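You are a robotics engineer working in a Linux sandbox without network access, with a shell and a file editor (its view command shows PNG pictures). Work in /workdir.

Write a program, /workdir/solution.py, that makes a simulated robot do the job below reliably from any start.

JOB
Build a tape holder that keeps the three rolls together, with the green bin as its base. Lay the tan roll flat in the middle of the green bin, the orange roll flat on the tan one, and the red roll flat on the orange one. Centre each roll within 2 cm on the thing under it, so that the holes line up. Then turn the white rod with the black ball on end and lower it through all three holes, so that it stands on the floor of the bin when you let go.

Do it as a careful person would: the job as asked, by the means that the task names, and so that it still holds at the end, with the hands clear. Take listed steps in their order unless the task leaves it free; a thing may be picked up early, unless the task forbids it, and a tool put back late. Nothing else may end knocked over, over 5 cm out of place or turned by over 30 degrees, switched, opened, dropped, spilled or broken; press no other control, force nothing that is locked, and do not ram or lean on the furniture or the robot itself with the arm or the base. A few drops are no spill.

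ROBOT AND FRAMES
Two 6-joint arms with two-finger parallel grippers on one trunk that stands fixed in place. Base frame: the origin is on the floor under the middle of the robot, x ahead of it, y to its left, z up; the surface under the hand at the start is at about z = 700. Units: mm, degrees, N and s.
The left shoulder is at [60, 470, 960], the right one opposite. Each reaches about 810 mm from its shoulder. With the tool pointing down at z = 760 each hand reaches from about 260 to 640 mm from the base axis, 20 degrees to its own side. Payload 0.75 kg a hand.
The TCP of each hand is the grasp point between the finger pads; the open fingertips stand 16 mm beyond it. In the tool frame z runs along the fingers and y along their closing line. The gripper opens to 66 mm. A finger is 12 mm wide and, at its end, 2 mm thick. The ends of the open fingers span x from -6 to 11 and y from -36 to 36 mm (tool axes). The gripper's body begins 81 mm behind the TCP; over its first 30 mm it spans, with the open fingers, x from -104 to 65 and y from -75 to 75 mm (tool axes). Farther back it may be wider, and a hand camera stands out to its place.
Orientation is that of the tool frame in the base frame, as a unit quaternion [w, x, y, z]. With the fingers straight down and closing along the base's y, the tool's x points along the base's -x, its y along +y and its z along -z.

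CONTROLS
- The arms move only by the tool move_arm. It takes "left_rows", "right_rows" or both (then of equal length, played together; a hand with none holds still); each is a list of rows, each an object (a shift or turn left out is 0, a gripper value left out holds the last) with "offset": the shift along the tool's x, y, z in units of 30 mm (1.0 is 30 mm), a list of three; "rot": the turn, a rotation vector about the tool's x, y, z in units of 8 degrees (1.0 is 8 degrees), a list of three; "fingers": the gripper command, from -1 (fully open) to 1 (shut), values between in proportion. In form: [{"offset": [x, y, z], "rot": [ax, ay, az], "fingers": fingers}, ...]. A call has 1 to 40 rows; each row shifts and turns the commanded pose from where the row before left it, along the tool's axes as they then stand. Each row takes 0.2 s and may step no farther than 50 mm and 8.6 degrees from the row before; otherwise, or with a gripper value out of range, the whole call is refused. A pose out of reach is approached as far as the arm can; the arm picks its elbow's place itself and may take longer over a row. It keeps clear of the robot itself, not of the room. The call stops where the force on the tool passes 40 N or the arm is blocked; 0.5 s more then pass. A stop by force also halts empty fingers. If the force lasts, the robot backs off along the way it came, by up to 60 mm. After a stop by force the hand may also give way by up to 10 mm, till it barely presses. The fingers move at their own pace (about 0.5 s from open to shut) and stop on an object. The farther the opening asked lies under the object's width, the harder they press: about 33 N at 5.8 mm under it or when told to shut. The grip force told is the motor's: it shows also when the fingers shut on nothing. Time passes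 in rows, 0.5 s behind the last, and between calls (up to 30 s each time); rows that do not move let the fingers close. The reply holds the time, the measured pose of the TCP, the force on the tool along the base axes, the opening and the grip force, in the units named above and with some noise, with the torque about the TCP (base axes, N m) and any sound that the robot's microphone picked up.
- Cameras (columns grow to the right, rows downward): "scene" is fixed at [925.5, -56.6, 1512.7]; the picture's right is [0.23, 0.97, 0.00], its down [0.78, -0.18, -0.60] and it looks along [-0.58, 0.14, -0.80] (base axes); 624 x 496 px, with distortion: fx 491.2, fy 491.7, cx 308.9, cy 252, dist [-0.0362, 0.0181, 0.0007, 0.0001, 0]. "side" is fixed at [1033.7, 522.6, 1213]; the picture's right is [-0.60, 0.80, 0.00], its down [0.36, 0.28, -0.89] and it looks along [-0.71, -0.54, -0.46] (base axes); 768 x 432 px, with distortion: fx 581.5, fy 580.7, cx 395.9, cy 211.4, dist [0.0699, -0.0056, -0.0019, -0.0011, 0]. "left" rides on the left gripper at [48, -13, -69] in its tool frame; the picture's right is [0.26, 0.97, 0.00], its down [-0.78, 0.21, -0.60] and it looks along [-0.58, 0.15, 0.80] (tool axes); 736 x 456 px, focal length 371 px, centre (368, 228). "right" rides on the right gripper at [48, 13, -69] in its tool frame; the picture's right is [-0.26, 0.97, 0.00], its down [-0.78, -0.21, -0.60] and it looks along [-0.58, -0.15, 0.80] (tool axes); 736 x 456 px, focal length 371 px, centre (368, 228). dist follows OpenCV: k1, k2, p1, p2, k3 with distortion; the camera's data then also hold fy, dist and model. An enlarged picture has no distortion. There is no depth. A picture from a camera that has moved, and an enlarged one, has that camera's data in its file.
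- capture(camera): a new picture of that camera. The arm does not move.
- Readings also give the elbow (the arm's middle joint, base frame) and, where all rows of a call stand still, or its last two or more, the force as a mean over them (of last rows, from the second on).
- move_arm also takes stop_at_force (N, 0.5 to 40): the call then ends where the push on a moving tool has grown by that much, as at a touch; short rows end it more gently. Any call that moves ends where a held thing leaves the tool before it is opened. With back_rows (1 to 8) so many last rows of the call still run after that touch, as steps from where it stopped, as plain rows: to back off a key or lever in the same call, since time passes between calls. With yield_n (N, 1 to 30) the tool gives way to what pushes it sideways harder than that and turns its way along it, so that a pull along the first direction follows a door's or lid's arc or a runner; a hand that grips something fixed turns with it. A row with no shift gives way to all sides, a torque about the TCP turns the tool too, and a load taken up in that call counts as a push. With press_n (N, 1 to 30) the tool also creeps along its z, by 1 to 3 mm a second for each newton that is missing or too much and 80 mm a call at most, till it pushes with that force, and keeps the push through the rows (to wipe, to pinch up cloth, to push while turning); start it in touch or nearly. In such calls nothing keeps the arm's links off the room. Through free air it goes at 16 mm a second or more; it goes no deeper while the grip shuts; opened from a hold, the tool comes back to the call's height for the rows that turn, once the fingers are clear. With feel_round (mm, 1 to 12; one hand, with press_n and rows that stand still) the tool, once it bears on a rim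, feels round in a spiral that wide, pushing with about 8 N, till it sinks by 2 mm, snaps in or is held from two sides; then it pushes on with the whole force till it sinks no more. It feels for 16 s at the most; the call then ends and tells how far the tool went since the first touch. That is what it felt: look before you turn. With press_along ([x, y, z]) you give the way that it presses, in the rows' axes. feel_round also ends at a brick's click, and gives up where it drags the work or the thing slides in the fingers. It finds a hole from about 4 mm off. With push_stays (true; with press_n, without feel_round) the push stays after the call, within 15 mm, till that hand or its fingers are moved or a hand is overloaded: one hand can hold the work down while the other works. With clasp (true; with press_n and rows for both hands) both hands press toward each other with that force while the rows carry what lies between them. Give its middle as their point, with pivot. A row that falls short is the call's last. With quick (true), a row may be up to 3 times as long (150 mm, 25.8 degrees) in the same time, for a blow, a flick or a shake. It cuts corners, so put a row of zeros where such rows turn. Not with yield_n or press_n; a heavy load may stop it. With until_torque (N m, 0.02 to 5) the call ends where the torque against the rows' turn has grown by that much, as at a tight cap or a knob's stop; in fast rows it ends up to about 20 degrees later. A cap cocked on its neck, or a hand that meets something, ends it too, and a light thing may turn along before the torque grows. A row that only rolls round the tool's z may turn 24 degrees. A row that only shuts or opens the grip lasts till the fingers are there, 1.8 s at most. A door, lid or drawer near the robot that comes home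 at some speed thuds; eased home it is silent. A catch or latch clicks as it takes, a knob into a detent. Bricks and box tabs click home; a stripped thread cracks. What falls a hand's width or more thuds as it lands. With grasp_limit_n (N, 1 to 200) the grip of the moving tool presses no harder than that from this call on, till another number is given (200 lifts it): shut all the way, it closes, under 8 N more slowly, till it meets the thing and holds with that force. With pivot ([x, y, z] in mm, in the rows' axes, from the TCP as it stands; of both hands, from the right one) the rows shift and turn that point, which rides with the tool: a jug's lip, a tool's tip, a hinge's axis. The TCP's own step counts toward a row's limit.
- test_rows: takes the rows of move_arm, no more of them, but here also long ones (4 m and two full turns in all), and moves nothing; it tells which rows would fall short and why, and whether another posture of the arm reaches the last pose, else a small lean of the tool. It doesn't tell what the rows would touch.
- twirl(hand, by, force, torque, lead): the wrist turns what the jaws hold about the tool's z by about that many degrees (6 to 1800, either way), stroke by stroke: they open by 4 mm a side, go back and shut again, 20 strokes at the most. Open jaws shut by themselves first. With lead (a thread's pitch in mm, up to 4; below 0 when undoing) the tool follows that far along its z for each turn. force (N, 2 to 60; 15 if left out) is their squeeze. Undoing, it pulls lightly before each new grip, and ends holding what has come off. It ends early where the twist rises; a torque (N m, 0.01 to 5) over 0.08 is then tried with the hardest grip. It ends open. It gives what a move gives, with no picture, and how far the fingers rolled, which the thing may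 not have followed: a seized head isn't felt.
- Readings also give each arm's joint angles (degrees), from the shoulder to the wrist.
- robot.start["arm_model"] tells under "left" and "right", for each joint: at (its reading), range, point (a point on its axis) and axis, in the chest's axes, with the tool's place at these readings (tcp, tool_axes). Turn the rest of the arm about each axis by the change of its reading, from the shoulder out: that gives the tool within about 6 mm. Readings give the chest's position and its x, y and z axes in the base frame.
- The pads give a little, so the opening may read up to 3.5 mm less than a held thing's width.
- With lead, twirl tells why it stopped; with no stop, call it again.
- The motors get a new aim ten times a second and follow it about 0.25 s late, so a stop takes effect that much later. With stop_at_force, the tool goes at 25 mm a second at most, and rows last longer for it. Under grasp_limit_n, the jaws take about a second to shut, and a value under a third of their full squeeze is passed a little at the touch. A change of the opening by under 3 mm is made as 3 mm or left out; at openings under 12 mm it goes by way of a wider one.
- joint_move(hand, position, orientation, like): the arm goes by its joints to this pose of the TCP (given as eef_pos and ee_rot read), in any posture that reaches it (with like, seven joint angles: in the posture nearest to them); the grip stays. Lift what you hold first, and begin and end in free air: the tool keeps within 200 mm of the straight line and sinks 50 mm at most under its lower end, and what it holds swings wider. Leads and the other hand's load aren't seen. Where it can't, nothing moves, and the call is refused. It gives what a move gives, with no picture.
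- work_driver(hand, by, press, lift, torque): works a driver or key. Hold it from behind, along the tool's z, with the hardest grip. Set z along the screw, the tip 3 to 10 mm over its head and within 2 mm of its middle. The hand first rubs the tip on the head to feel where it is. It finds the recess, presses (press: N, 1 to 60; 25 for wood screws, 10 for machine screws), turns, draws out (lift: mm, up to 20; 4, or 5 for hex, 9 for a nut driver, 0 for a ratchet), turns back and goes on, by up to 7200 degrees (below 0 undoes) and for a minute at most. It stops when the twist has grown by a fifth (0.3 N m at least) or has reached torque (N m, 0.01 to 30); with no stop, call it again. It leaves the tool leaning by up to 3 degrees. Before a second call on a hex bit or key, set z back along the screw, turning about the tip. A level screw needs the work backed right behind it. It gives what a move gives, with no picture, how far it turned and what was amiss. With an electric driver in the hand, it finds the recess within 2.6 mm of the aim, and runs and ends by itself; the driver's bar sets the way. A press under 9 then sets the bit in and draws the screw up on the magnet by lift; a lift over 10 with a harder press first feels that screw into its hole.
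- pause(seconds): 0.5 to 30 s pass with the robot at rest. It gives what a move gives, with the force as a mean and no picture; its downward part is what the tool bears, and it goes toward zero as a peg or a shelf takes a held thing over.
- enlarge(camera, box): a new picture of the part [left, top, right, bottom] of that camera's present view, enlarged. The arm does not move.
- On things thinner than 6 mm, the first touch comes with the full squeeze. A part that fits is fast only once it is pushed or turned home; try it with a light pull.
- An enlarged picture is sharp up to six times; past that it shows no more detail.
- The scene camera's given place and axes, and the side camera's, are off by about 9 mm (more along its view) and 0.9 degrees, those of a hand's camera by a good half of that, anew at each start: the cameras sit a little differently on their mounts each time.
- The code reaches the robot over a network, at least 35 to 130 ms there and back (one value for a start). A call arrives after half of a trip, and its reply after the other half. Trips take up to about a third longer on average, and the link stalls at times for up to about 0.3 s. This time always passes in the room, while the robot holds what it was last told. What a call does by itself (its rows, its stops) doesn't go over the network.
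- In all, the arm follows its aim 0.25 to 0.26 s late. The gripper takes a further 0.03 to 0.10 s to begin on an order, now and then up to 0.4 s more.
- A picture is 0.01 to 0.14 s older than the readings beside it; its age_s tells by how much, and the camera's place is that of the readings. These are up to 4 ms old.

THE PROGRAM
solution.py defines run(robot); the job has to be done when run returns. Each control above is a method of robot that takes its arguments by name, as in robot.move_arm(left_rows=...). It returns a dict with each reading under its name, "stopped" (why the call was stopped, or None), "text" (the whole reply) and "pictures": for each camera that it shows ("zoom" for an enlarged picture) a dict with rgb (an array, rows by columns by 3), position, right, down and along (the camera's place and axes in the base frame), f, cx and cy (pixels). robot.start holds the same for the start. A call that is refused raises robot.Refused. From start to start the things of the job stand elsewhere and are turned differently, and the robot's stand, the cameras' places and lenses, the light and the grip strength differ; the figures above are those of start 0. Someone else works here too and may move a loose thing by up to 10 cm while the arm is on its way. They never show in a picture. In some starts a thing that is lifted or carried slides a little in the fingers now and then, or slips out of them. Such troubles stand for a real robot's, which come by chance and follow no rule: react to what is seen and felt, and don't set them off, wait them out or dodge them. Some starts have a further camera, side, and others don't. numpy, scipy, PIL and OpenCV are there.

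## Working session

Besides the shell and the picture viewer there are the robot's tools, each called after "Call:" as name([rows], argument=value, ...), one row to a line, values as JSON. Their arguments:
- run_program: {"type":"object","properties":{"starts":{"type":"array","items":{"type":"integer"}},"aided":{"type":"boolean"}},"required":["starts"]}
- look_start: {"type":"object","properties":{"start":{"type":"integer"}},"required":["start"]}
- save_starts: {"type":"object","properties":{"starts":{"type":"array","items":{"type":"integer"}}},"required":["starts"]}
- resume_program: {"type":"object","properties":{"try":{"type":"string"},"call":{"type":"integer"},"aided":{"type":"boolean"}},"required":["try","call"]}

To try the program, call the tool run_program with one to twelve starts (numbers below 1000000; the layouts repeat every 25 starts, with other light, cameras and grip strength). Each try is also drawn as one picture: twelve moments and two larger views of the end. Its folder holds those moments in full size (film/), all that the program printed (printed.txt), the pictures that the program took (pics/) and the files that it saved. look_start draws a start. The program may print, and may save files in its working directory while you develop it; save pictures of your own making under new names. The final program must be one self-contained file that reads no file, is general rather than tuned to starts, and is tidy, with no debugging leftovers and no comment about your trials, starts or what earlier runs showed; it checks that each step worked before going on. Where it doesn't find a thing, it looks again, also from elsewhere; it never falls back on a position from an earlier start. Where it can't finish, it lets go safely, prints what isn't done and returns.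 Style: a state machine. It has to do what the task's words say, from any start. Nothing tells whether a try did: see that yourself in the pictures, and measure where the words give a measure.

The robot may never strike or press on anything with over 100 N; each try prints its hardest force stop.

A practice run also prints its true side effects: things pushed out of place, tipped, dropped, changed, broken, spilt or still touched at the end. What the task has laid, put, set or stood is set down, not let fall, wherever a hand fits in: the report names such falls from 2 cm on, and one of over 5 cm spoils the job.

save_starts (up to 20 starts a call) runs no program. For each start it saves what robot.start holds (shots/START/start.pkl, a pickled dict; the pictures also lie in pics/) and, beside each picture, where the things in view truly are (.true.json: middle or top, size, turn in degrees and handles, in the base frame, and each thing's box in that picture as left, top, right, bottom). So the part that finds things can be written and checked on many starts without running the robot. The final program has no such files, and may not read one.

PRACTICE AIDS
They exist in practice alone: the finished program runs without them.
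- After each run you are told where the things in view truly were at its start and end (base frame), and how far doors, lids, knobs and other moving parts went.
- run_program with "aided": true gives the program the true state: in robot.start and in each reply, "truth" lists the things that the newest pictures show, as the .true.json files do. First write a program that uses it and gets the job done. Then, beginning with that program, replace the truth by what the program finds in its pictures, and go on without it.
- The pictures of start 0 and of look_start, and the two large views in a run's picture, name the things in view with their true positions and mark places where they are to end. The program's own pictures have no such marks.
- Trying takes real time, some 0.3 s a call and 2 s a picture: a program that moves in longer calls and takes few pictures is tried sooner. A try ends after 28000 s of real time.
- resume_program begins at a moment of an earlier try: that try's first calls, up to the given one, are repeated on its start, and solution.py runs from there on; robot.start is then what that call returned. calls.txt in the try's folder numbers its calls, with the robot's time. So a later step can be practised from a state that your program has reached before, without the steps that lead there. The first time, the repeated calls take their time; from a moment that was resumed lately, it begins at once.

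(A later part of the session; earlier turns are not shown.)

```bash
cd /workdir; cut -c1-230 runs/013_start0/diag.txt | head -120
```

```text
[  4] survey  ->PLAN     gauge[-3.6  4.8] green[0. 0. 0.] tan[-1. -1.  0.] orange[ 0.6 -0.3 -0. ] red[0.2 0.6 0. ] rod[-0.8  0.5 -0. ] holder 1
[  4] plan    ->APPROACH tan roll left  pick[417.  51.   0. -10.] drop[581.  48.  -0. -10.]
[ 10] approach->GRASP    w44.0 tool[440.3 317.5 779.8] off[-1.4 -0.3  0.9  3.6 -2.  -0.4] rem[-0.1 -0.1 -0. ] true[399.0, 306.0, 724.0] tilt0 est-true[-0.8 -0.4  0. ] tilt0.0
      probe w15.7 phase1.4
[ 13] grasp   ->LIFT     w15.7 tool[442.7 320.1 738.4] true[402.0, 306.0, 724.0] tilt0 est-true[-3.8 -0.2  0. ] tilt0.0 phase1.4
[ 15] lift    ->CARRY    w15.7 tool[440.3 321.1 768.9] true[399.0, 308.0, 755.0] tilt1 est-true[-0.8 -0.3 -0. ] tilt0.7 held[  5.3 -44.   13.5] ax[-10.2  -0.  -56.4]
[ 18] carry   ->ALIGN    w15.7 tool[467.   66.5 839.4] true[424.0, 71.0, 826.0] tilt8 est-true[-26.1 236.3 -71. ] tilt0.7 held[  5.3 -44.   13.5] ax[-10.2  -0.  -56.4]
[ 25] align   ->LOWER    w15.7 tool[468.9  66.2 816.5] true[424.0, 69.0, 804.0] tilt8 est-true[0.3 0.2 0.6] tilt8.1 inbin[ 0.9  0.3 74. ] ph-1.0 held[  5.3 -44.   13.5] ax[-10.2   0.  -56.4]
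[ 33] lower   ->RELEASE  w15.7 tool[470.8  67.8 745.8] true[427.0, 72.0, 731.0] tilt0 est-true[-0.1 -0.4  0. ] tilt0.5 inbin[-0.6 -1.3  1. ] ph0.0 held[  4.4 -44.   14.1] ax[ -9.6   0.2 -56.5]
[ 38] release ->SURVEY   w26.7 tool[472.1  67.8 801.9] true[427.0, 72.0, 730.0] tilt0 est-true[0.5 0.1 0.3] tilt0.0 inbin[-0.6 -1.3  0. ] ph0.0
[ 43] survey  ->PLAN     gauge[-2.1 -1.1] green[0. 0. 0.] tan[ 0.6 -0.7  0.3] orange[ 1.2 -0.6 -0. ] red[0.7 0.2 0. ] rod[-1.1  0.3 -0. ] holder 2
[ 43] plan    ->APPROACH orange roll right  pick[432.  33.   0.  20.] drop[628. 152.  -0.  20.]
[ 47] approach->TROUBLE  w44.0 tool[ 361.  -167.1  851.8] off[0. 0. 0. 0. 0. 0.] rem[0. 0. 0.] true[349.0, -123.0, 725.0] tilt0 est-true[ 1.2 -0.6 -0. ] tilt0.0
Trouble in APPROACH: the right hand's camera doesn't show the orange roll where it was
[ 47] recover ->WITHDRAW w44.0 tool[ 361.  -167.1  851.8] true[349.0, -123.0, 725.0] tilt0 est-true[ 1.2 -0.6 -0. ] tilt0.0
[ 49] withdraw->SURVEY   w58.1 tool[ 360.4 -165.4  901.6] true[349.0, -123.0, 725.0] tilt0 est-true[ 1.2 -0.6 -0. ] tilt0.0
[ 54] survey  ->PLAN     gauge[-2.2 -1.5] green[0. 0. 0.] tan[ 0.4 -0.4  0.3] orange[ 1.3 -0.7 -0. ] red[0.8 0.1 0. ] rod[-1.3  0.3 -0. ] holder 2
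[ 54] plan    ->APPROACH orange roll right  pick[415.  66.  -0.  20.] drop[628. 152.  -0.  20.]
[ 58] approach->TROUBLE  w44.0 tool[ 341.7 -167.6  849.1] off[0. 0. 0. 0. 0. 0.] rem[0. 0. 0.] true[349.0, -123.0, 725.0] tilt0 est-true[ 1.3 -0.8 -0. ] tilt0.0
Trouble in APPROACH: the right hand's camera doesn't show the orange roll where it was
[ 58] recover ->WITHDRAW w44.0 tool[ 341.7 -167.6  849.1] true[349.0, -123.0, 725.0] tilt0 est-true[ 1.3 -0.8 -0. ] tilt0.0
[ 60] withdraw->SURVEY   w58.1 tool[ 341.4 -166.6  898.9] true[349.0, -123.0, 725.0] tilt0 est-true[ 1.3 -0.8 -0. ] tilt0.0
[ 63] survey  ->PLAN     gauge[-2.  -1.6] green[0. 0. 0.] tan[-5.7 -1.8 -6. ] orange[ 1.3 -0.8 -0. ] red[ 0.9 -0.   0. ] rod[-1.3  0.5  0. ] holder 1
[ 63] plan    ->APPROACH tan roll left  pick[559. -24.   0.   0.] drop[514.  41.   0.   0.]
[ 67] approach->TROUBLE  w43.7 tool[401.4  29.5 816.1] off[-1.3 -0.1  0.7  3.9 -1.7 -0.7] rem[ 0.1 -0.   0. ] true[427.0, 72.0, 730.0] tilt0 est-true[-6.9  1.  -6. ] tilt0.0
Trouble in APPROACH: the left hand's camera doesn't show the tan roll where it was
[ 67] recover ->WITHDRAW w43.7 tool[401.4  29.5 816.1] true[427.0, 72.0, 730.0] tilt0 est-true[-6.9  1.  -6. ] tilt0.0
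[ 69] withdraw->SURVEY   w57.8 tool[401.   26.3 866.8] true[427.0, 72.0, 730.0] tilt0 est-true[-6.9  1.  -6. ] tilt0.0
[ 72] survey  ->PLAN     gauge[-1.9 -1.7] green[0. 0. 0.] tan[-5.8 -1.8 -6. ] orange[ 1.4 -0.8 -0. ] red[ 1. -0.  0.] rod[-1.4  0.5 -0. ] holder 1
[ 72] plan    ->APPROACH tan roll left  pick[570.  44.   0. -10.] drop[575.  49.  -0. -10.]
[ 78] approach->GRASP    w43.7 tool[466.4  69.6 784.2] off[-2.2 -1.9  5.   4.8 -5.5 -2.4] rem[-0.4  0.1 -0.1] true[427.0, 72.0, 730.0] tilt0 est-true[-6.1 -5.4 -6. ] tilt0.0
[ 80] grasp   ->TROUBLE  w43.5 tool[476.3  69.  739.9] true[435.0, 71.0, 730.0] tilt0 est-true[-5.1 -5.4 -6. ] tilt0.0 phase14.7
Trouble in GRASP: the left hand's camera doesn't show the tan roll where it was
[ 80] recover ->WITHDRAW w43.5 tool[476.3  69.  739.9] true[435.0, 71.0, 730.0] tilt0 est-true[-5.1 -5.4 -6. ] tilt0.0
[ 82] withdraw->SURVEY   w57.5 tool[485.   69.2 788. ] true[441.0, 73.0, 730.0] tilt0 est-true[-3.1 -6.4 -6. ] tilt0.0
[ 85] survey  ->PLAN     gauge[-2.2 -1.8] green[0. 0. 0.] tan[-5.5 -2.8 -6. ] orange[ 1.4 -0.6 -0. ] red[0.9 0.  0. ] rod[-1.4  0.6  0. ] holder 1
[ 85] plan    ->APPROACH tan roll left  pick[ 582. -126.    0.   10.] drop[ 584. -129.    0.   10.]
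[ 91] approach->GRASP    w44.0 tool[479.4  68.5 781.8] off[-2.8 -0.3  1.4  6.2 -1.8 -0.7] rem[ 0.8 -0.6  0.1] true[441.0, 73.0, 730.0] tilt0 est-true[-8.9 -1.7 -6. ] tilt0.0
      probe w15.9 phase-1.9
[ 95] grasp   ->LIFT     w15.9 tool[485.9  65.3 734.9] true[446.0, 74.0, 731.0] tilt1 est-true[-5.  -1.7 -7. ] tilt0.0 phase-1.9
[ 97] lift    ->CARRY    w15.9 tool[483.4  68.2 764.8] true[443.0, 77.0, 761.0] tilt1 est-true[-2.8  1.1 -5.9] tilt0.3 held[-1.8 44.2  9.8] ax[  9.6   0.2 -56.5]
[100] carry   ->ALIGN    w15.9 tool[487.3  71.2 837.4] true[454.0, 74.0, 837.0] tilt8 est-true[-21.7   3.3 -81.9] tilt0.3 held[-1.8 44.2  9.8] ax[  9.6   0.2 -56.5]
[107] align   ->LOWER    w15.9 tool[497.4  66.3 813.2] true[454.0, 71.0, 805.0] tilt8 est-true[-0.9 -0.3 -0.3] tilt8.2 inbin[-2.2  0.1 75. ] ph-2.0 held[-1.9 44.3  9.9] ax[  9.7   0.1 -56.5]
[115] lower   ->RELEASE  w15.9 tool[499.   70.9 740.4] true[455.0, 77.0, 730.0] tilt0 est-true[0.  0.5 0.2] tilt0.8 inbin[-0.5 -1.3  0. ] ph-1.0 held[-2.3 44.4  9.9] ax[ 10.5  -0.1 -56.3]
[120] release ->SURVEY   w26.7 tool[499.3  70.5 798.1] true[455.0, 77.0, 730.0] tilt0 est-true[0.2 0.2 0.3] tilt0.0 inbin[-0.5 -1.3  0. ] ph-1.0
[125] survey  ->PLAN     gauge[-2.8 -1.7] green[0. 0. 0.] tan[-0.4 -0.6  0.3] orange[ 1.4 -0.2 -0. ] red[ 0.6  0.3 -0. ] rod[-1.8  0.9 -0. ] holder 2
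[125] plan    ->APPROACH orange roll left  pick[ 634. -152.   -0.   20.] drop[ 519. -129.    0.   20.]
[131] approach->GRASP    w43.7 tool[ 306.7 -113.   787.2] off[-0.9  1.5 -2.5  3.5  0.9 -0.4] rem[-0.  0.  0.] true[349.0, -123.0, 725.0] tilt0 est-true[ 1.2 -0.3 -0. ] tilt0.0
      probe w16.5 phase1.1
      probe w16.2 phase-4.0
[139] grasp   ->LIFT     w16.2 tool[ 308.2 -108.7  741.6] true[350.0, -116.0, 725.0] tilt0 est-true[ 0.2 -7.3 -0. ] tilt0.0 phase-4.0
[141] lift    ->CARRY    w16.2 tool[ 306.1 -107.9  771.9] true[347.0, -115.0, 755.0] tilt0 est-true[ 2.  -0.4  0.4] tilt0.6 held[ -5.9 -43.5  15.2] ax[ 18.8   0.  -54.1]
[144] carry   ->ALIGN    w16.2 tool[409.2  81.4 845. ] true[447.0, 77.0, 825.0] tilt8 est-true[ -98.1 -192.6  -69.6] tilt0.6 held[ -5.9 -43.5  15.2] ax[ 18.8   0.  -54.1]
[151] align   ->LOWER    w16.2 tool[413.5  84.8 828.7] true[456.0, 77.0, 810.0] tilt8 est-true[-0.4  0.2  0.6] tilt8.1 inbin[-1.4 -1.8 80. ] ph4.0 held[ -5.9 -43.6  15.1] ax[ 18.8   0.2 -54.1]
[159] lower   ->RELEASE  w16.2 tool[413.8  83.7 796. ] true[458.0, 80.0, 779.0] tilt0 est-true[-1.  -0.9  0.8] tilt0.2 inbin[-1.4 -1.8 49. ] ph4.0 held[ -5.7 -43.5  15.1] ax[ 18.8   0.3 -54.1]
[164] release ->SURVEY   w27.3 tool[412.7  82.7 851.1] true[458.0, 80.0, 779.0] tilt0 est-true[-0.8 -0.9  0.3] tilt0.0 inbin[-1.4 -1.8 49. ] ph4.0
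[169] survey  ->PLAN     gauge[-2.9 -2.5] green[0. 0. 0.] tan[-3.7 -3.2  0.3] orange[-0.1 -1.7  0.3] red[ 0.3 -0.2  0. ] rod[-2.6  0.4  0. ] holder 3
[169] plan    ->APPROACH red roll right  pick[ 655. -155.   -0.   30.] drop[ 657. -159.    0.   30.]
[176] approach->GRASP    w44.0 tool[ 614.5 -130.7  790.8] off[-0.9  1.2 -2.4  1.7  1.5  1. ] rem[0.2 0.3 0. ] true[617.0, -86.0, 724.0] tilt0 est-true[-0.2  0.1  0. ] tilt0.0
      probe w17.0 phase0.8
[179] grasp   ->LIFT     w17.0 tool[ 617.8 -130.8  745. ] true[614.0, -87.0, 724.0] tilt0 est-true[2.8 1.1 0. ] tilt0.0 phase0.8
[181] lift    ->CARRY    w17.0 tool[ 614.2 -132.7  769.1] true[611.0, -90.0, 747.0] tilt0 est-true[-0.5  1.2  0.7] tilt0.4 held[ -8.5 -44.1  19.6] ax[ 28.3   0.  -49.8]
[184] carry   ->ALIGN    w15.9 tool[476.8  38.7 892.3] true[463.0, 77.0, 868.0] tilt6 est-true[ 147.5 -165.9 -120.3] tilt0.4 held[ -8.5 -44.1  19.6] ax[ 28.3   0.  -49.8]
[191] align   ->LOWER    w15.9 tool[475.8  39.1 880.2] true[457.0, 80.0, 856.0] tilt1 est-true[-1.  -0.7  0.9] tilt0.5 inbin[ -0.5  -1.3 126. ] ph17.0 held[ -6.9 -44.5  22.8] ax[ 23.1  -0.5 -52.4]
[199] lower   ->RELEASE  w15.7 tool[474.9  39.3 855.8] true[455.0, 80.0, 828.0] tilt0 est-true[-1.  -1.   0.4] tilt0.2 inbin[ 1.3 -0.5 98. ] ph-18.0 held[ -7.6 -44.4  27.1] ax[ 19.7  -0.7 -53.8]
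[204] release ->SURVEY   w33.8 tool[472.8  34.6 912.9] true[455.0, 80.0, 828.0] tilt0 est-true[-0.6 -0.7  0.3] tilt0.0 inbin[ 1.3 -0.5 98. ] ph-17.0
[210] survey  ->PLAN     gauge[-3.2 -2.6] green[0. 0. 0.] tan[-4.4 -2.8  0.3] orange[-0.4 -1.   0.3] red[-0.3 -0.9  0.3] rod[-3.   0.3 -0. ] holder 4
[210] plan    ->APPROACH rod left  pick[526. -77.   0.  10.] drop[ 553. -149.    0.   32.]
[216] approach->GRASP    w55.9 tool[517.9 214.6 768.3] off[-1.6  0.5 -1.2  4.5  0.9 -1.6] rem[-0.1 -0.  -0. ] true[574.0, 274.0, 721.0] tilt0 est-true[-2.9  0.2  0. ] tilt0.0
[219] grasp   ->LIFT     w39.2 tool[520.3 216.  721.7] true[574.0, 274.0, 721.0] tilt0 est-true[-2.9  0.2  0. ] tilt0.0
[220] lift    ->CARRY    w37.3 tool[517.2 216.5 911.6] true[521.0, 208.0, 830.0] tilt94 est-true[  50.1   66.2 -109. ] tilt0.0 held[-40.5   0.   71.5] ax[ 30.4   0.  -48.6]
[223] carry   ->ALIGN    w37.3 tool[ 451.5   82.3 1057.6] true[467.0, 56.0, 981.0] tilt110 est-true[ 103.5  218.  -260. ] tilt0.0 held[-40.5   0.   71.5] ax[ 30.4   0.  -48.6]
[227] align   ->CARRY    w37.0 tool[ 456.2   76.8 1055.1] true[467.0, 56.0, 981.0] tilt110 est-true[-0.3 -3.3 -3.2] tilt68.1 inbin[-19.7  16.2 251. ] ph-7.0 held[-18.4  -4.   79.5] ax[  9.8   2.8 -56.4]
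[227] carry   ->TROUBLE  w37.0 tool[ 456.2   76.8 1055.1] true[467.0, 56.0, 981.0] tilt110 est-true[-0.3 -3.3 -3.2] tilt68.1 held[-18.4  -4.   79.5] ax[  9.8   2.8 -56.4]
Trouble in CARRY: the rod can't be put down as it is held
[228] recover ->CARRY    w37.3 tool[ 455.9   76.8 1055.8] true[467.0, 56.0, 981.0] tilt110 est-true[-0.3 -3.3 -3.2] tilt68.1 held[-18.4  -4.   79.5] ax[  9.8   2.8 -56.4]
[231] carry   ->ALIGN    w37.3 tool[ 453.    82.  1060.4] true[465.0, 60.0, 986.0] tilt111 est-true[ 1.1 -7.2 -8.2] tilt68.1 held[-40.5   0.   71.5] ax[ 30.4   0.  -48.6]
[235] align   ->CARRY    w37.0 tool[ 452.9   81.9 1059.5] true[465.0, 61.0, 986.0] tilt111 est-true[-1.3 -3.8 -3.7] tilt67.5 inbin[-15.8  12.5 256. ] ph-7.0 held[-18.2  -4.1  79.6] ax[  9.6   2.9 -56.4]
[235] carry   ->TROUBLE  w37.0 tool[ 452.9   81.9 1059.5] true[465.0, 61.0, 986.0] tilt111 est-true[-1.3 -3.8 -3.7] tilt67.5 held[-18.2  -4.1  79.6] ax[  9.6   2.9 -56.4]
Trouble in CARRY: the rod can't be put down as it is held
[236] recover ->CARRY    w37.3 tool[ 452.9   82.1 1059.7] true[465.0, 61.0, 986.0] tilt111 est-true[-1.3 -3.8 -3.7] tilt67.5 held[-18.2  -4.1  79.6] ax[  9.6   2.9 -56.4]
[239] carry   ->ALIGN    w37.3 tool[ 453.2   81.8 1061.7] true[465.0, 61.0, 989.0] tilt111 est-true[-1.6 -3.7 -6.7] tilt67.5 held[-40.5   0.   71.5] ax[ 30.4   0.  -48.6]
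[243] align   ->CARRY    w37.0 tool[ 453.6   82.  1060.5] true[465.0, 61.0, 987.0] tilt111 est-true[-0.6 -3.4 -3.7] tilt67.7 inbin[-15.8  12.5 257. ] ph-7.0 held[-18.7  -4.   79.4] ax[ 10.    2.8 -56.4]
[243] carry   ->TROUBLE  w37.0 tool[ 453.6   82.  1060.5] true[465.0, 61.0, 987.0] tilt111 est-true[-0.6 -3.4 -3.7] tilt67.7 held[-18.7  -4.   79.4] ax[ 10.    2.8 -56.4]
Trouble in CARRY: the rod can't be put down as it is held
[244] recover ->SET_ASIDE w37.3 tool[ 453.3   82.4 1060.3] true[465.0, 61.0, 987.0] tilt111 est-true[-0.6 -3.4 -3.7] tilt67.7 held[-18.7  -4.   79.4] ax[ 10.    2.8 -56.4]
[244] set_aside->CARRY    w37.3 tool[ 453.3   82.4 1060.3] true[465.0, 61.0, 987.0] tilt111 est-true[-1. -3. -4.] tilt67.8 held[-49.7   0.   64.8] ax[ 36.8   0.  -43.9]
[247] carry   ->ALIGN    w37.0 tool[ 457.5  -47.9 1025.9] true[472.0, -53.0, 952.0] tilt99 est-true[ -8.5 111.3  31. ] tilt67.8 held[-49.7   0.   64.8] ax[ 36.8   0.  -43.9]
[259] align   ->LOWER    w36.7 tool[458.8 -52.3 912.2] true[459.0, -48.0, 833.0] tilt90 est-true[ 0.1 -0.4 -2.6] tilt89.1 inbin[-56.4 113.8 103. ] ph8.0 held[-42.9  -8.3  69.3] ax[ 27.8   5.9 -49.8]
[268] lower   ->RELEASE  w36.7 tool[460.8 -53.3 879. ] true[460.0, -49.0, 801.0] tilt90 est-true[ 0.  -0.1 -3.9] tilt89.6 inbin[-57.7 114.3  71. ] ph5.0 held[-43.1  -8.7  69.1] ax[ 27.9   6.2 -49.7]
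[273] release ->SURVEY   w54.5 tool[461.1 -54.7 937.7] true[459.0, -48.0, 800.0] tilt90 est-true[ 0.7 -0.8 -0.5] tilt89.3 inbin[-56.4 113.8  70. ] ph4.0
[278] survey  ->PLAN     gauge[-5.1 -2.6] green[0. 0. 0.] tan[-5.2 -3.1  0.3] orange[-1.5 -1.   0.3] red[-1.2 -0.9  0.3] rod[-0.1 -1.1  1.2] holder 4
[278] plan    ->APPROACH rod left  pick[657. -28.   0. -42.] drop[ 554. -149.    0.   32.]
[282] approach->TROUBLE  w55.6 tool[460.3 -49.1 972.1] off[-0.9  3.3 -5.8  3.9  3.2 -1. ] rem[ 0.3 -0.2  0. ] true[459.0, -48.0, 800.0] tilt90 est-true[ 0.1 -1.1  0.9] tilt89.4
Trouble in APPROACH: the left hand's camera doesn't show the rod where it was
[282] recover ->WITHDRAW w55.6 tool[460.3 -49.1 972.1] true[459.0, -48.0, 800.0] tilt90 est-true[ 0.1 -1.1  0.9] tilt89.4
[282] withdraw->TROUBLE  w55.6 tool[460.3 -49.1 972.1] true[459.0, -48.0, 800.0] tilt90 est-true[ 0.1 -1.1  0.9] tilt89.4
Trouble in WITHDRAW: -1.109090909090909 is not a number from -1 to 1
[282] recover ->WITHDRAW w55.6 tool[460.3 -49.1 972.1] true[459.0, -48.0, 800.0] tilt90 est-true[ 0.1 -1.1  0.9] tilt89.4
[282] withdraw->TROUBLE  w55.6 tool[460.3 -49.1 972.1] true[459.0, -48.0, 800.0] tilt90 est-true[ 0.1 -1.1  0.9] tilt89.4
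Trouble in WITHDRAW: -1.109090909090909 is not a number from -1 to 1
[282] recover ->WITHDRAW w55.6 tool[460.3 -49.1 972.1] true[459.0, -48.0, 800.0] tilt90 est-true[ 0.1 -1.1  0.9] tilt89.4
[282] withdraw->TROUBLE  w55.6 tool[460.3 -49.1 972.1] true[459.0, -48.0, 800.0] tilt90 est-true[ 0.1 -1.1  0.9] tilt89.4
Trouble in WITHDRAW: -1.109090909090909 is not a number from -1 to 1
[282] recover ->SURVEY   w55.6 tool[460.3 -49.1 972.1] true[459.0, -48.0, 800.0] tilt90 est-true[ 0.1 -1.1  0.9] tilt89.4
[287] survey  ->PLAN     gauge[-5.  -2.4] green[0. 0. 0.] tan[-4.9 -3.   0.3] orange[-1.1 -0.9  0.3] red[-0.9 -1.   0.3] rod[ 0.  -1.1  1.4] holder 4
[287] plan    ->APPROACH rod left  pick[653. 159.  -0.  42.] drop[ 554. -149.    0.   32.]
[292] approach->TROUBLE  w55.6 tool[455.4 -46.2 986.4] off[-0.9  3.3 -5.8  3.9  3.2 -1. ] rem[ 0.3 -0.2  0. ] true[459.0, -48.0, 800.0] tilt90 est-true[ 0.2 -1.1  0.7] tilt89.3
Trouble in APPROACH: the left hand's camera doesn't show the rod where it was
[292] recover ->WITHDRAW w55.6 tool[455.4 -46.2 986.4] true[459.0, -48.0, 800.0] tilt90 est-true[ 0.2 -1.1  0.7] tilt89.3
[292] withdraw->TROUBLE  w55.6 tool[455.4 -46.2 986.4] true[459.0, -48.0, 800.0] tilt90 est-true[ 0.2 -1.1  0.7] tilt89.3
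Trouble in WITHDRAW: -1.109090909090909 is not a number from -1 to 1
[292] recover ->WITHDRAW w55.6 tool[455.4 -46.2 986.4] true[459.0, -48.0, 800.0] tilt90 est-true[ 0.2 -1.1  0.7] tilt89.3
[292] withdraw->TROUBLE  w55.6 tool[455.4 -46.2 986.4] true[459.0, -48.0, 800.0] tilt90 est-true[ 0.2 -1.1  0.7] tilt89.3
Trouble in WITHDRAW: -1.109090909090909 is not a number from -1 to 1
[292] recover ->WITHDRAW w55.6 tool[455.4 -46.2 986.4] true[459.0, -48.0, 800.0] tilt90 est-true[ 0.2 -1.1  0.7] tilt89.3
[292] withdraw->TROUBLE  w55.6 tool[455.4 -46.2 986.4] true[459.0, -48.0, 800.0] tilt90 est-true[ 0.2 -1.1  0.7] tilt89.3
Trouble in WITHDRAW: -1.109090909090909 is not a number from -1 to 1
[292] recover ->SURVEY   w55.6 tool[455.4 -46.2 986.4] true[459.0, -48.0, 800.0] tilt90 est-true[ 0.2 -1.1  0.7] tilt89.3
[298] survey  ->PLAN     gauge[-5.2 -2.4] green[0. 0. 0.] tan[-4.9 -2.9  0.3] orange[-1.2 -1.   0.3] red[-1.1 -1.   0.3] rod[-0.1 -1.1  1.3] holder 4
```

View /workdir/runs/013_start0/film.png

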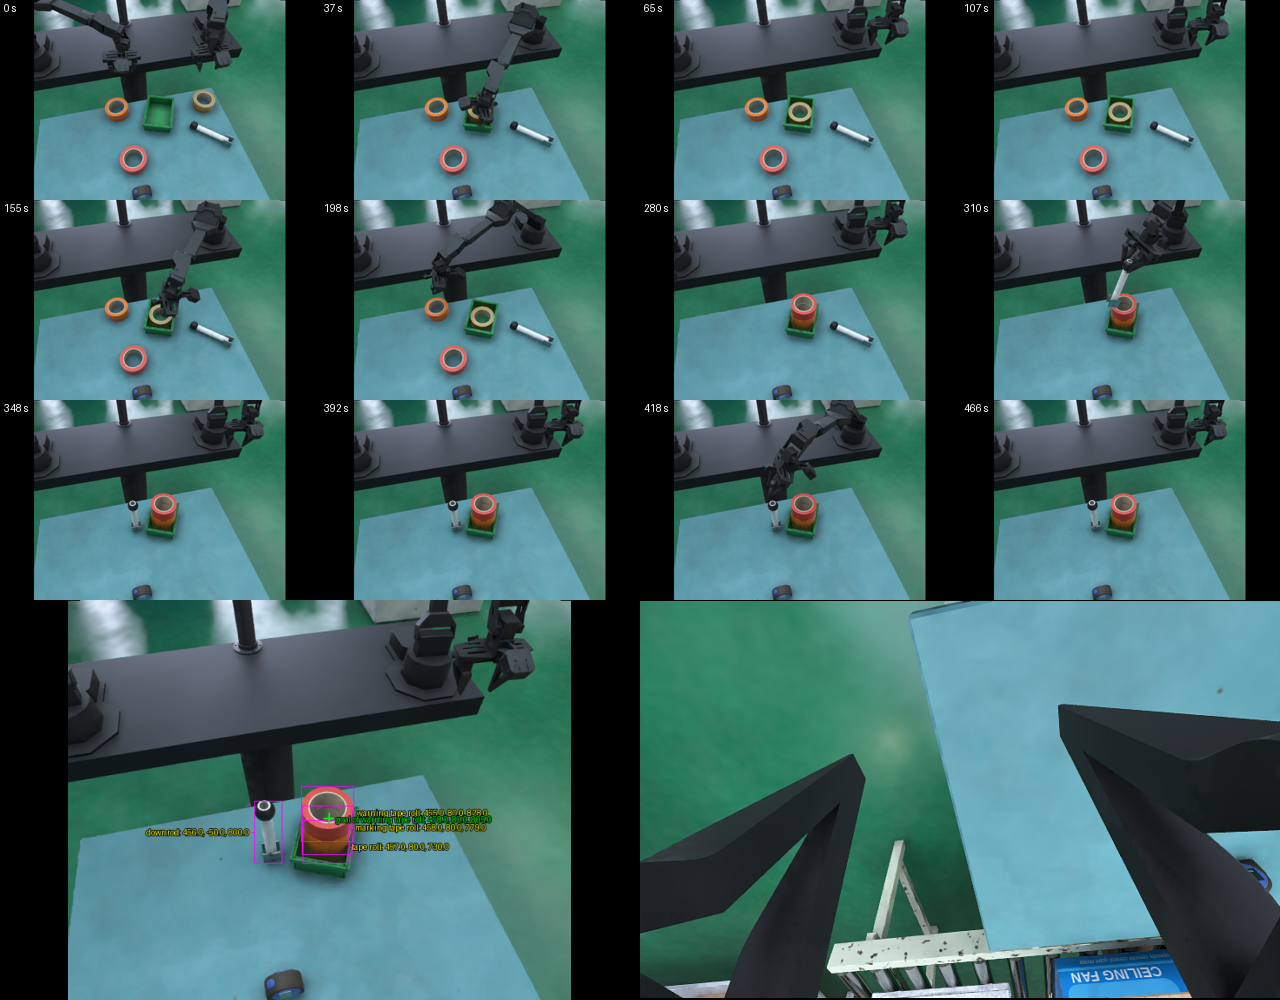

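```bash
cd /workdir && cat > dev/show.sh <<'E'
#!/bin/bash
# compact view of a diag file: show.sh RUN [from] [to]
sed -n "${2:-1},${3:-999}p" /workdir/runs/$1/diag.txt | sed -E 's/ rem\[[^]]*\]//; s/\.0([],])/\1/g; s/ +/ /g; s/\[ /[/g; s/ \]/]/g; s/, / /g' | cut -c1-${W:-200}
E
chmod +x dev/show.sh; dev/show.sh 013_start4 | grep -v "^\[[0-9]*\] \(lift\|release\)" | tail -42; echo; dev/show.sh 013_start8 1 50
```

```text
[51] survey ->PLAN gauge[-2.7 0.7] green[0. 0. 0.] tan[0.3 -0.5 0.3] orange[-0.1 0.4 -0.] red[-0.4 0.2 0.] rod[-0.2 -0.8 -0.] holder 2
[51] plan ->APPROACH orange roll right pick[410. -66. 0. -0.] drop[555. -51. 0. 0.]
[57] approach->GRASP w44.1 tool[406.1 -259.7 779.2] off[-1.2 -0.7 0.1 1.7 0.7 2.] true[362 -262 725] tilt0 est-true[0.6 2.2 0.] tilt0.0
 probe w15.7 phase-1.0
[60] grasp ->LIFT w15.7 tool[408.8 -257.9 731.9] true[365 -256 725] tilt0 est-true[-2.2 -4.3 0.] tilt0.0 phase-1.0
[65] carry ->ALIGN w15.7 tool[424.8 -60.1 831.7] true[382 -66 825] tilt8 est-true[-20.7 -192.8 -67.1] tilt0.7 held[-1.2 43.1 6.9] ax[0.1 -0. -57.3]
[72] align ->LOWER w15.7 tool[427. -59.2 812.8] true[384 -65 808] tilt8 est-true[0. 0.3 0.2] tilt8.0 inbin[-0.5 -0.9 78.] ph1.0 held[-0.6 43.1 6.6] ax[-0.5 0.1 -57.3]
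[80] lower ->RELEASE w15.7 tool[427.5 -59.9 787.] true[384 -66 779] tilt0 est-true[0.7 0.4 0.8] tilt0.3 inbin[0. 0. 49.] ph1.0 held[-1.3 43.2 6.9] ax[-0.1 -0.2 -57.3]
[90] survey ->PLAN gauge[-2.8 0.2] green[0. 0. 0.] tan[-0. 0.1 0.3] orange[0.3 -0.2 0.3] red[-0.2 0.2 0.] rod[-0.2 -0.7 0.] holder 3
[90] plan ->APPROACH red roll right pick[560. -116. -0. 0.] drop[554. -126. 0. 0.]
[96] approach->GRASP w43.8 tool[578.8 -266.8 776.8] off[-1.4 -0.1 -0.8 2.1 0.7 1.9] true[551 -300 724] tilt0 est-true[0.8 -1.5 0.] tilt0.0
 probe w18.5 phase11.0
[99] grasp ->LIFT w18.5 tool[582. -266. 730.9] true[552 -298 725] tilt1 est-true[-0.2 -3.5 -1.] tilt0.0 phase11.0
[104] carry ->ALIGN w18.5 tool[382.3 -19.7 871.7] true[383 -66 865] tilt1 est-true[165. -234.6 -110.7] tilt1.5 held[0.8 44. 6.4] ax[0.5 -0.6 -57.3]
[107] align ->LOWER w18.5 tool[382.9 -22. 872.4] true[383 -66 865] tilt1 est-true[0.4 0.2 0.2] tilt0.6 inbin[0.9 -0.5 135.] ph-2.0 held[0.5 43.8 6.9] ax[0.7 -0.4 -57.3]
[117] lower ->RELEASE w18.2 tool[382.9 -20.9 836.5] true[384 -65 829] tilt1 est-true[-0.1 0.4 0.6] tilt0.3 inbin[-0.5 -0.9 99.] ph-3.0 held[0.7 43.7 6.9] ax[0.6 -0.3 -57.3]
[127] survey ->PLAN gauge[-2.6 0.7] green[0. 0. 0.] tan[0.3 0.4 0.3] orange[0.7 0. 0.3] red[0.1 0.4 0.3] rod[-0. -0.3 0.] holder 4
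[127] plan ->APPROACH rod left pick[551. -117. 8. 0.] drop[624. 151. 0. 56.]
[133] approach->GRASP w55.6 tool[545.1 215.6 768.7] off[-1.2 0.3 -1.4 3.1 0.4 1.9] true[546 131 721] tilt0 est-true[-0.3 -0.7 0.] tilt0.0
[138] grasp ->LIFT w40.9 tool[549.1 214.5 728.5] true[547 131 721] tilt0 est-true[-1.3 -0.7 0.] tilt0.0
[139] carry ->TROUBLE w40.9 tool[541.7 213.2 904.9] true[548 200 812] tilt84 est-true[-2.3 -69.7 -91.] tilt0.0 held[-65. 0. 47.9] ax[47.5 0. -32.]
Trouble in CARRY: the left arm has no clear way to where it is to go
[140] recover ->CARRY w40.9 tool[541.8 212.9 906.4] true[548 200 813] tilt84 est-true[-2.3 -69.7 -92.] tilt0.0 held[-65. 0. 47.9] ax[47.5 0. -32.]
[140] carry ->TROUBLE w40.9 tool[541.8 212.9 906.4] true[548 200 813] tilt84 est-true[-2.3 -69.7 -92.] tilt0.0 held[-65. 0. 47.9] ax[47.5 0. -32.]
Trouble in CARRY: the left arm has no clear way to where it is to go
[141] recover ->CARRY w40.9 tool[542. 212.7 907.3] true[548 200 814] tilt84 est-true[-2.3 -69.7 -93.] tilt0.0 held[-65. 0. 47.9] ax[47.5 0. -32.]
[141] carry ->TROUBLE w40.9 tool[542. 212.7 907.3] true[548 200 814] tilt84 est-true[-2.3 -69.7 -93.] tilt0.0 held[-65. 0. 47.9] ax[47.5 0. -32.]
Trouble in CARRY: the left arm has no clear way to where it is to go
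[142] recover ->SET_ASIDE w40.9 tool[542.2 212.9 908.] true[549 200 815] tilt84 est-true[-3.3 -69.7 -94.] tilt0.0 held[-65. 0. 47.9] ax[47.5 0. -32.]
[142] set_aside->CARRY w40.9 tool[542.2 212.9 908.] true[549 200 815] tilt84 est-true[0.3 78. 45.7] tilt33.5 held[14.4 0. 83.2] ax[-8. 0. -56.7]
[145] carry ->ALIGN w40.9 tool[490.5 233.6 921.] true[487 240 827] tilt92 est-true[61.8 37.8 33.7] tilt33.5 held[14.4 0. 83.2] ax[-8. 0. -56.7]
[153] align ->LOWER w40.2 tool[493. 230. 924.1] true[490 233 830] tilt90 est-true[-0.1 -1.5 1.8] tilt89.7 inbin[-230.2 -218.3 100.] ph-14.0 held[15.5 4.7 90.9] ax[-7.5 -1.8 -56.8]
[162] lower ->RELEASE w40.2 tool[492.7 229.2 893.5] true[490 232 800] tilt90 est-true[-0.7 -1. 1.3] tilt89.9 inbin[-229.7 -217.4 70.] ph5.0 held[16.2 5. 90.7] ax[-7.9 -2. -56.7]
[172] survey ->PLAN gauge[-3.8 0.1] green[0. 0. 0.] tan[-0.5 0.4 0.3] orange[0.2 -0.2 0.3] red[-0.4 0.1 0.3] rod[0.1 -0.2 2.4] holder 4
[172] plan ->APPROACH rod left pick[494. 93. 0. 0.] drop[624. 151. 0. 56.]
[178] approach->GRASP w56.0 tool[487.5 230.8 928.4] off[-1.1 0.2 -1.1 3.6 0.5 1.7] true[489 232 800] tilt90 est-true[-0.3 -0.8 0.5] tilt89.6
[181] grasp ->LIFT w37.4 tool[485. 228. 882.6] true[490 231 800] tilt90 est-true[-1. 0.5 1.] tilt89.8
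[185] carry ->ALIGN w37.1 tool[378.8 -62.8 1063.1] true[391 -83 984] tilt103 est-true[97.3 313.8 -183.] tilt89.8 held[-65. 0. 47.9] ax[47.5 0. -32.]
[197] align ->LOWER w36.8 tool[381.9 -59.7 1053.2] true[384 -64 974] tilt91 est-true[-0.5 -1. 0.7] tilt88.8 inbin[-0.9 -1.8 244.] ph-18.0 held[-50.6 11.6 59.1] ax[38.8 -6.8 -41.6]
[206] lower ->RELEASE w36.8 tool[383.3 -61.5 883.9] true[384 -64 806] tilt89 est-true[1.5 -1.1 -1.1] tilt89.9 inbin[-0.9 -1.8 76.] ph-3.0 held[-51.6 12.2 58.6] ax[39.5 -7.1 -40.9]
The tape holder is built.
[217] survey ->DONE gauge[-4.5 -0.4] green[0. 0. 0.] tan[0. -0.2 0.3] orange[-0.2 -0.3 0.3] red[-0.7 -0.2 0.3] rod[0.9 1.3 0.5] holder 5

[4] survey ->PLAN gauge[-21.7 12.9] green[0. 0. 0.] tan[-0.1 0.3 0.] orange[-0.2 -0. 0.] red[-0.8 -0. 0.] rod[-0.2 1.5 0.] holder 1
[4] plan ->APPROACH tan roll left pick[488. 60. -0. -0.] drop[556. -25. 0. 0.]
[10] approach->GRASP w44.1 tool[480.3 273.9 776.7] off[0.7 0.7 -1.6 -1.8 2.6 -4.3] true[435 275 724] tilt0 est-true[-0. -0.9 0.] tilt0.0
 probe w18.6 phase14.0
 probe w16.0 phase-0.0
[20] grasp ->LIFT w16.0 tool[479.5 263.2 732.1] true[437 273 724] tilt0 est-true[-1.6 0.5 0.] tilt0.0 phase-0.0
[22] lift ->TROUBLE w15.6 tool[474.9 262.5 760.8] true[432 273 752] tilt1 est-true[3.4 0.5 -28.] tilt0.0 held[3. -44.6 7.] ax[0. 0. -57.3]
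Trouble in LIFT: the tan roll isn't seen in the fingers
[24] recover ->CARRY w15.6 tool[475. 262.4 761.1] true[432 273 752] tilt1 est-true[-0.1 -1.2 2.5] tilt1.2 held[0.9 -44. 7.1] ax[-0.2 0.5 -57.3]
[27] carry ->ALIGN w15.6 tool[445.3 103.2 837.] true[436 61 828] tilt6 est-true[-4.8 211. -73.5] tilt1.2 held[0.9 -44. 7.1] ax[-0.2 0.5 -57.3]
[34] align ->LOWER w15.6 tool[444.4 103.5 810.1] true[429 62 804] tilt8 est-true[0.2 -0.1 0.4] tilt7.8 inbin[-1. -1. 74.] ph0.0 held[1. -44.1 7.] ax[-0.6 0.7 -57.3]
[41] lower ->TROUBLE w15.6 tool[454.3 100.9 737.4] true[438 60 730] tilt0 est-true[-4.1 2.3 19.1] tilt0.3 inbin[0. 2. 0.] ph0.0 held[1.2 -44.1 6.8] ax[-0.6 0.5 -57.3]
Trouble in LOWER: the tan roll isn't seen in the fingers
[43] recover ->TROUBLE w15.6 tool[454.3 101. 737.2] true[438 60 730] tilt0 est-true[-4.1 2.3 19.1] tilt0.3 held[1.2 -44.1 6.8] ax[-0.6 0.5 -57.3]
Trouble in RECOVER: the tan roll isn't seen in the fingers
[45] recover ->TROUBLE w15.6 tool[454.3 101.1 737.1] true[438 60 730] tilt0 est-true[-4.1 2.3 19.1] tilt0.3 held[1.2 -44.1 6.8] ax[-0.6 0.5 -57.3]
Trouble in RECOVER: the tan roll isn't seen in the fingers
[47] recover ->TROUBLE w15.6 tool[454.3 101.1 737.1] true[438 60 730] tilt0 est-true[-4.1 2.3 19.1] tilt0.3 held[1.2 -44.1 6.8] ax[-0.6 0.5 -57.3]
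Trouble in RECOVER: the tan roll isn't seen in the fingers
[49] recover ->TROUBLE w15.6 tool[454.3 101.1 737.1] true[438 60 730] tilt0 est-true[-4.1 2.3 19.1] tilt0.3 held[1.2 -44.1 6.8] ax[-0.6 0.5 -57.3]
Trouble in RECOVER: the tan roll isn't seen in the fingers
[51] recover ->TROUBLE w15.6 tool[454.3 101.1 737.1] true[438 60 730] tilt0 est-true[-4.1 2.3 19.1] tilt0.3 held[1.2 -44.1 6.8] ax[-0.6 0.5 -57.3]
Trouble in RECOVER: the tan roll isn't seen in the fingers
[51] recover ->SINK w15.6 tool[454.3 101.1 737.1] true[438 60 730] tilt0 est-true[-4.1 2.3 19.1] tilt0.3 held[1.2 -44.1 6.8] ax[-0.6 0.5 -57.3]
[52] sink ->WITHDRAW w15.6 tool[454.3 101.1 737.1] true[438 60 730] tilt0 est-true[-4.1 2.3 19.1] tilt0.3
[54] withdraw->SURVEY w30.8 tool[454.6 105.1 787.3] true[438 63 730] tilt0 est-true[-3.1 3.3 19.1] tilt0.3
[60] survey ->PLAN gauge[1.3 4.9] green[0. 0. 0.] tan[-1.7 -3.1 0.3] orange[0.1 0. 0.] red[-0.4 -0.2 0.] rod[0.2 1.1 0.] holder 1
[60] plan ->APPROACH tan roll left pick[535. 35. -0. 0.] drop[513. 116. 0. 0.]
[67] approach->GRASP w43.7 tool[394.1 55.6 780.2] off[1.2 1.3 -2.3 -1.4 3.1 -4.] true[438 63 730] tilt0 est-true[0.8 -0.4 0.3] tilt0.0
 stopped: time: 96.0 left_eef_pos: [395.7 33.9 779.2] left_ee_rot: [stopped in row 6 (left hand): the force on the tool passed its limit at 40 N (the readings are from after the stop); the commanded p
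[68] grasp ->TROUBLE w44.1 tool[408.9 34.5 776.7] true[446 52 730] tilt0 est-true[-0.2 0.6 0.3] tilt0.0 phase6.7
Trouble in GRASP: the left arm was stopped in row 6 (left hand): the force on the tool passed its limit at 40 N (the readings are from after the stop); the commanded pose is now the measured one
[68] recover ->WITHDRAW w44.1 tool[408.9 34.5 776.7] true[446 52 730] tilt0 est-true[-0.2 0.6 0.3] tilt0.0
[70] withdraw->SURVEY w57.8 tool[411. 31. 833.3] true[444 52 730] tilt0 est-true[0.8 -0.4 0.3] tilt0.0
[74] survey ->PLAN gauge[1.2 4.4] green[0. 0. 0.] tan[0.1 0.2 0.3] orange[-0.6 -0.4 0.] red[-1.1 -0.6 0.] rod[-0.5 0.6 0.] holder 1
[74] plan ->APPROACH tan roll left pick[525. 97. -0. 0.] drop[525. 115. 0. 0.]
[81] approach->GRASP w44.1 tool[417.4 89.4 781.9] off[1.2 1.4 -2.6 -1.5 3.5 -3.9] true[444 52 730] tilt0 est-true[-0.3 -0.2 0.3] tilt0.0
 probe w18.2 phase9.5
 probe w15.6 phase-0.2
[90] grasp ->LIFT w15.6 tool[425.7 99.3 737.5] true[444 51 730] tilt0 est-true[-2.1 7.7 0.3] tilt0.0 phase-0.2
[92] lift ->CARRY w15.6 tool[421.7 104.3 760.5] true[439 56 752] tilt1 est-true[-2. 6.9 0.5] tilt1.4 held[1.9 44.3 7.1] ax[-0.1 0.1 -57.3]
[95] carry ->ALIGN w15.6 tool[429.5 95. 840.8] true[445 51 831] tilt8 est-true[-5.8 5.2 -78.5] tilt1.4 held[1.9 44.3 7.1] ax[-0.1 0.1 -57.3]
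[102] align ->LOWER w15.6 tool[422.9 103. 812.8] true[438 62 804] tilt8 est-true[-0.1 -0.2 -0.2] tilt8.2 inbin[-2. -2. 74.] ph1.0 held[2. 44.2 7.1] ax[-0.1 0.3 -57.3]
[111] lower ->RELEASE w15.6 tool[431.4 100.4 737.5] true[448 59 730] tilt0 est-true[-0.4 -0. 0.6] tilt0.4 inbin[1.1 3. 0.] ph0.0 held[2. 44.4 7.] ax[-0.3 -0.1 -57.3]
[116] release ->SURVEY w26.6 tool[433.2 102.2 792.3] true[448 60 730] tilt0 est-true[-0.4 -0.3 0.3] tilt0.0 inbin[1.1 3. 0.] ph0.0
[122] survey ->PLAN gauge[1.3 4.8] green[0. 0. 0.] tan[-1.3 -0.9 0.3] orange[-0.4 0.4 0.] red[-1. 0.1 0.] rod[-0.3 1.3 0.] holder 2
[122] plan ->APPROACH orange roll right pick[419. -116. -0. 20.] drop[621. -148. -0. 20.]
[128] approach->GRASP w44.1 tool[409.3 -235.9 784.2] off[1. -1.2 2.4 -1.2 -3.8 -0.7] true[437 -198 725] tilt0 est-true[-0.4 -0. -0.] tilt0.0
 probe w19.8 phase-15.1
 probe w16.3 phase-3.1
```

```bash
cd /workdir && dev/show.sh 013_start5 1 52
```

```text
[4] survey ->PLAN gauge[1.5 3.6] green[0. 0. 0.] tan[-1.3 -0.5 0.] orange[0.3 -0.2 0.] red[0.1 0.7 0.] rod[-1.5 0.4 0.] holder 1
[4] plan ->APPROACH tan roll left pick[352. 86. 0. -10.] drop[587. 24. -0. -10.]
[10] approach->GRASP w43.9 tool[361.3 290.8 781.7] off[0.6 -0.5 0.5 -1.6 -0.2 3.2] true[324 312 724] tilt0 est-true[-2. 0.1 0.] tilt0.0
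 probe w16.5 phase5.7
 probe w15.8 phase0.4
[17] grasp ->LIFT w15.8 tool[355.9 285.4 737.] true[322 309 724] tilt0 est-true[-0.3 3.2 0.] tilt0.0 phase0.4
[19] lift ->CARRY w15.8 tool[353.7 285.3 767.5] true[320 310 756] tilt1 est-true[-2.9 -0.9 -1.7] tilt0.4 held[1.2 -43.5 13.6] ax[-9.7 -0.3 -56.5]
[22] carry ->ALIGN w15.8 tool[517.6 106.2 839.6] true[479 85 828] tilt7 est-true[-162.3 223.9 -73.7] tilt0.4 held[1.2 -43.5 13.6] ax[-9.7 -0.3 -56.5]
[29] align ->LOWER w15.8 tool[511.8 101.1 816.5] true[474 79 805] tilt8 est-true[-0.5 0.3 0.6] tilt7.9 inbin[1.3 1.8 75.] ph1.0 held[1.4 -43.4 13.6] ax[-9.8 -0.5 -56.5]
[37] lower ->RELEASE w15.8 tool[513.6 107.8 743.6] true[475 87 730] tilt0 est-true[0.5 -0.4 0.3] tilt0.1 inbin[-0.3 -2. 0.] ph0.0 held[1.1 -43.5 13.5] ax[-9.4 -0.3 -56.5]
[42] release ->SURVEY w26.7 tool[512.6 108.6 797.] true[475 87 730] tilt0 est-true[0.5 -0.3 0.3] tilt0.0 inbin[-0.3 -2. 0.] ph0.0
[47] survey ->PLAN gauge[0.1 1.1] green[0. 0. 0.] tan[0.5 -0.7 0.3] orange[0.8 -0.4 0.] red[0.6 0.5 0.] rod[-1.5 0.1 0.] holder 2
[47] plan ->APPROACH orange roll right pick[367. 64. -0. 30.] drop[666. 155. 0. 30.]
[53] approach->GRASP w43.9 tool[361.1 -260. 789.8] off[0.8 -1.1 1.9 -0.7 -2.9 -0.1] true[376 -215 725] tilt0 est-true[0.8 -0.2 0.] tilt0.0
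 probe w16.6 phase4.1
 probe w17.7 phase-1.1
 probe w18.4 phase9.3
 probe w19.1 phase-9.8
 probe w19.2 phase10.4
[68] grasp ->LIFT w19.2 tool[344.8 -247. 745.6] true[378 -216 725] tilt0 est-true[-1.2 0.8 0.] tilt0.0 phase10.4
 stopped: time: 91.1 left_eef_pos: [311.8 565.6 1002.4] left_ee_rot: stopped in row 4 (right hand): the held thing left the tool; the commanded pose is now the measured one
[69] lift ->TROUBLE w0.0 tool[345.2 -248.7 782.4] true[376 -216 725] tilt0 est-true[0.8 0.8 0.] tilt0.0 held[-5.5 44.6 21.6] ax[28.6 0. -49.6]
Trouble in LIFT: the right arm was stopped in row 4 (right hand): the held thing left the tool; the commanded pose is now the measured one
[70] recover ->WITHDRAW w0.0 tool[345.3 -248.7 782.4] true[376 -216 725] tilt0 est-true[0.8 0.8 0.] tilt0.0
[72] withdraw->SURVEY w31.0 tool[348.1 -247.8 835.8] true[376 -216 725] tilt0 est-true[0.8 0.8 0.] tilt0.0
[77] survey ->PLAN gauge[0.4 1.2] green[0. 0. 0.] tan[0.3 -0.4 0.3] orange[1. -0.1 0.] red[0.7 0.7 0.] rod[-1.6 0. 0.] holder 2
[77] plan ->APPROACH orange roll right pick[366. 66. -0. 30.] drop[666. 155. 0. 30.]
[83] approach->GRASP w43.9 tool[358.7 -258.1 793.] off[0.8 -1.4 2.3 -0.6 -3.4 -0.3] true[376 -216 725] tilt0 est-true[1. -0. 0.] tilt0.0
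 probe w17.6 phase-5.6
 probe w20.1 phase-17.4
 probe w16.8 phase-2.4
[94] grasp ->LIFT w16.8 tool[342.4 -244.5 746.9] true[378 -215 725] tilt0 est-true[-1. -1. 0.] tilt0.0 phase-2.4
[96] lift ->CARRY w16.8 tool[342.6 -247.6 778.5] true[378 -219 757] tilt0 est-true[-0.8 -2.6 -0.7] tilt0.5 held[-9.5 43.5 19.8] ax[28.1 -0.5 -49.9]
[99] carry ->ALIGN w16.8 tool[430.4 87. 844.4] true[472 84 818] tilt6 est-true[-94.9 -305.5 -61.7] tilt0.5 held[-9.5 43.5 19.8] ax[28.1 -0.5 -49.9]
[106] align ->LOWER w16.8 tool[432. 90.2 836.4] true[474 89 812] tilt8 est-true[0.4 -0.3 0.7] tilt8.0 inbin[0.4 -4.1 82.] ph1.0 held[-9.7 43.2 19.9] ax[28.6 0.2 -49.7]
[114] lower ->RELEASE w16.8 tool[433. 86.8 801.7] true[476 83 779] tilt0 est-true[0.1 -0.9 0.8] tilt0.2 inbin[-1. 0.2 49.] ph1.0 held[-9.7 43.2 20.] ax[28.7 0.4 -49.6]
[119] release ->SURVEY w27.8 tool[432.2 88.4 854.9] true[476 83 779] tilt0 est-true[0.2 -0.7 0.3] tilt0.0 inbin[-1. 0.2 49.] ph1.0
[124] survey ->PLAN gauge[0.3 1.] green[0. 0. 0.] tan[-0.2 -0.2 0.3] orange[0.2 -0.2 0.3] red[0.7 0.6 0.] rod[-1.9 -0.2 0.] holder 3
[124] plan ->APPROACH red roll right pick[592. 31. 0. -30.] drop[675. -18. -0. -30.]
[130] approach->GRASP w43.8 tool[562.3 -153.2 794.3] off[0.9 -0.7 1.8 -2.7 -2.3 0.1] true[562 -197 724] tilt0 est-true[0.6 0.6 0.] tilt0.0
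 probe w19.1 phase13.2
[133] grasp ->LIFT w19.1 tool[560.9 -150.5 747.2] true[564 -196 724] tilt0 est-true[-1.4 -0.4 0.] tilt0.0 phase13.2
[135] lift ->CARRY w19.1 tool[557.4 -153.5 773.3] true[560 -199 751] tilt1 est-true[0.7 0.2 -0.4] tilt1.3 held[9.9 -45.1 21.] ax[-28.6 0.3 -49.7]
 stopped: time: 172.4 left_eef_pos: [312.1 565.5 1002.6] left_ee_rot stopped in row 11 (right hand): the held thing left the tool; the commanded pose is now the measured one
[136] carry ->TROUBLE w0.0 tool[521.5 -52.4 845.1] true[507 -17 752] tilt90 est-true[53.7 -180.8 -1.4] tilt1.3 held[9.9 -45.1 21.] ax[-28.6 0.3 -49.7]
Trouble in CARRY: the right arm was stopped in row 11 (right hand): the held thing left the tool; the commanded pose is now the measured one
[137] recover ->WITHDRAW w0.0 tool[521.6 -52.2 845.2] true[507 -17 752] tilt90 est-true[53.7 -180.8 -1.4] tilt1.3
[139] withdraw->SURVEY w31.0 tool[522.5 -50.5 903.9] true[507 -17 752] tilt90 est-true[53.7 -180.8 -1.4] tilt1.3
[144] survey ->PLAN gauge[0.3 1.6] green[0. 0. 0.] tan[-0.1 -0.8 0.3] orange[-0.2 -0.5 0.3] red[0.5 -0. 1.1] rod[-1.6 0.1 -0.] holder 3
[144] plan ->APPROACH red roll right pick[590. -43. 4. -48.] drop[658. -145. 0. 42.]
[148] approach->TROUBLE w43.9 tool[460. -39.4 853.7] off[0.9 -0.6 1.7 -2.8 -2.2 0.] true[507 -17 752] tilt90 est-true[0.4 -0.3 0.7] tilt89.7
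Trouble in APPROACH: the right hand's camera doesn't show the red roll where it was
```

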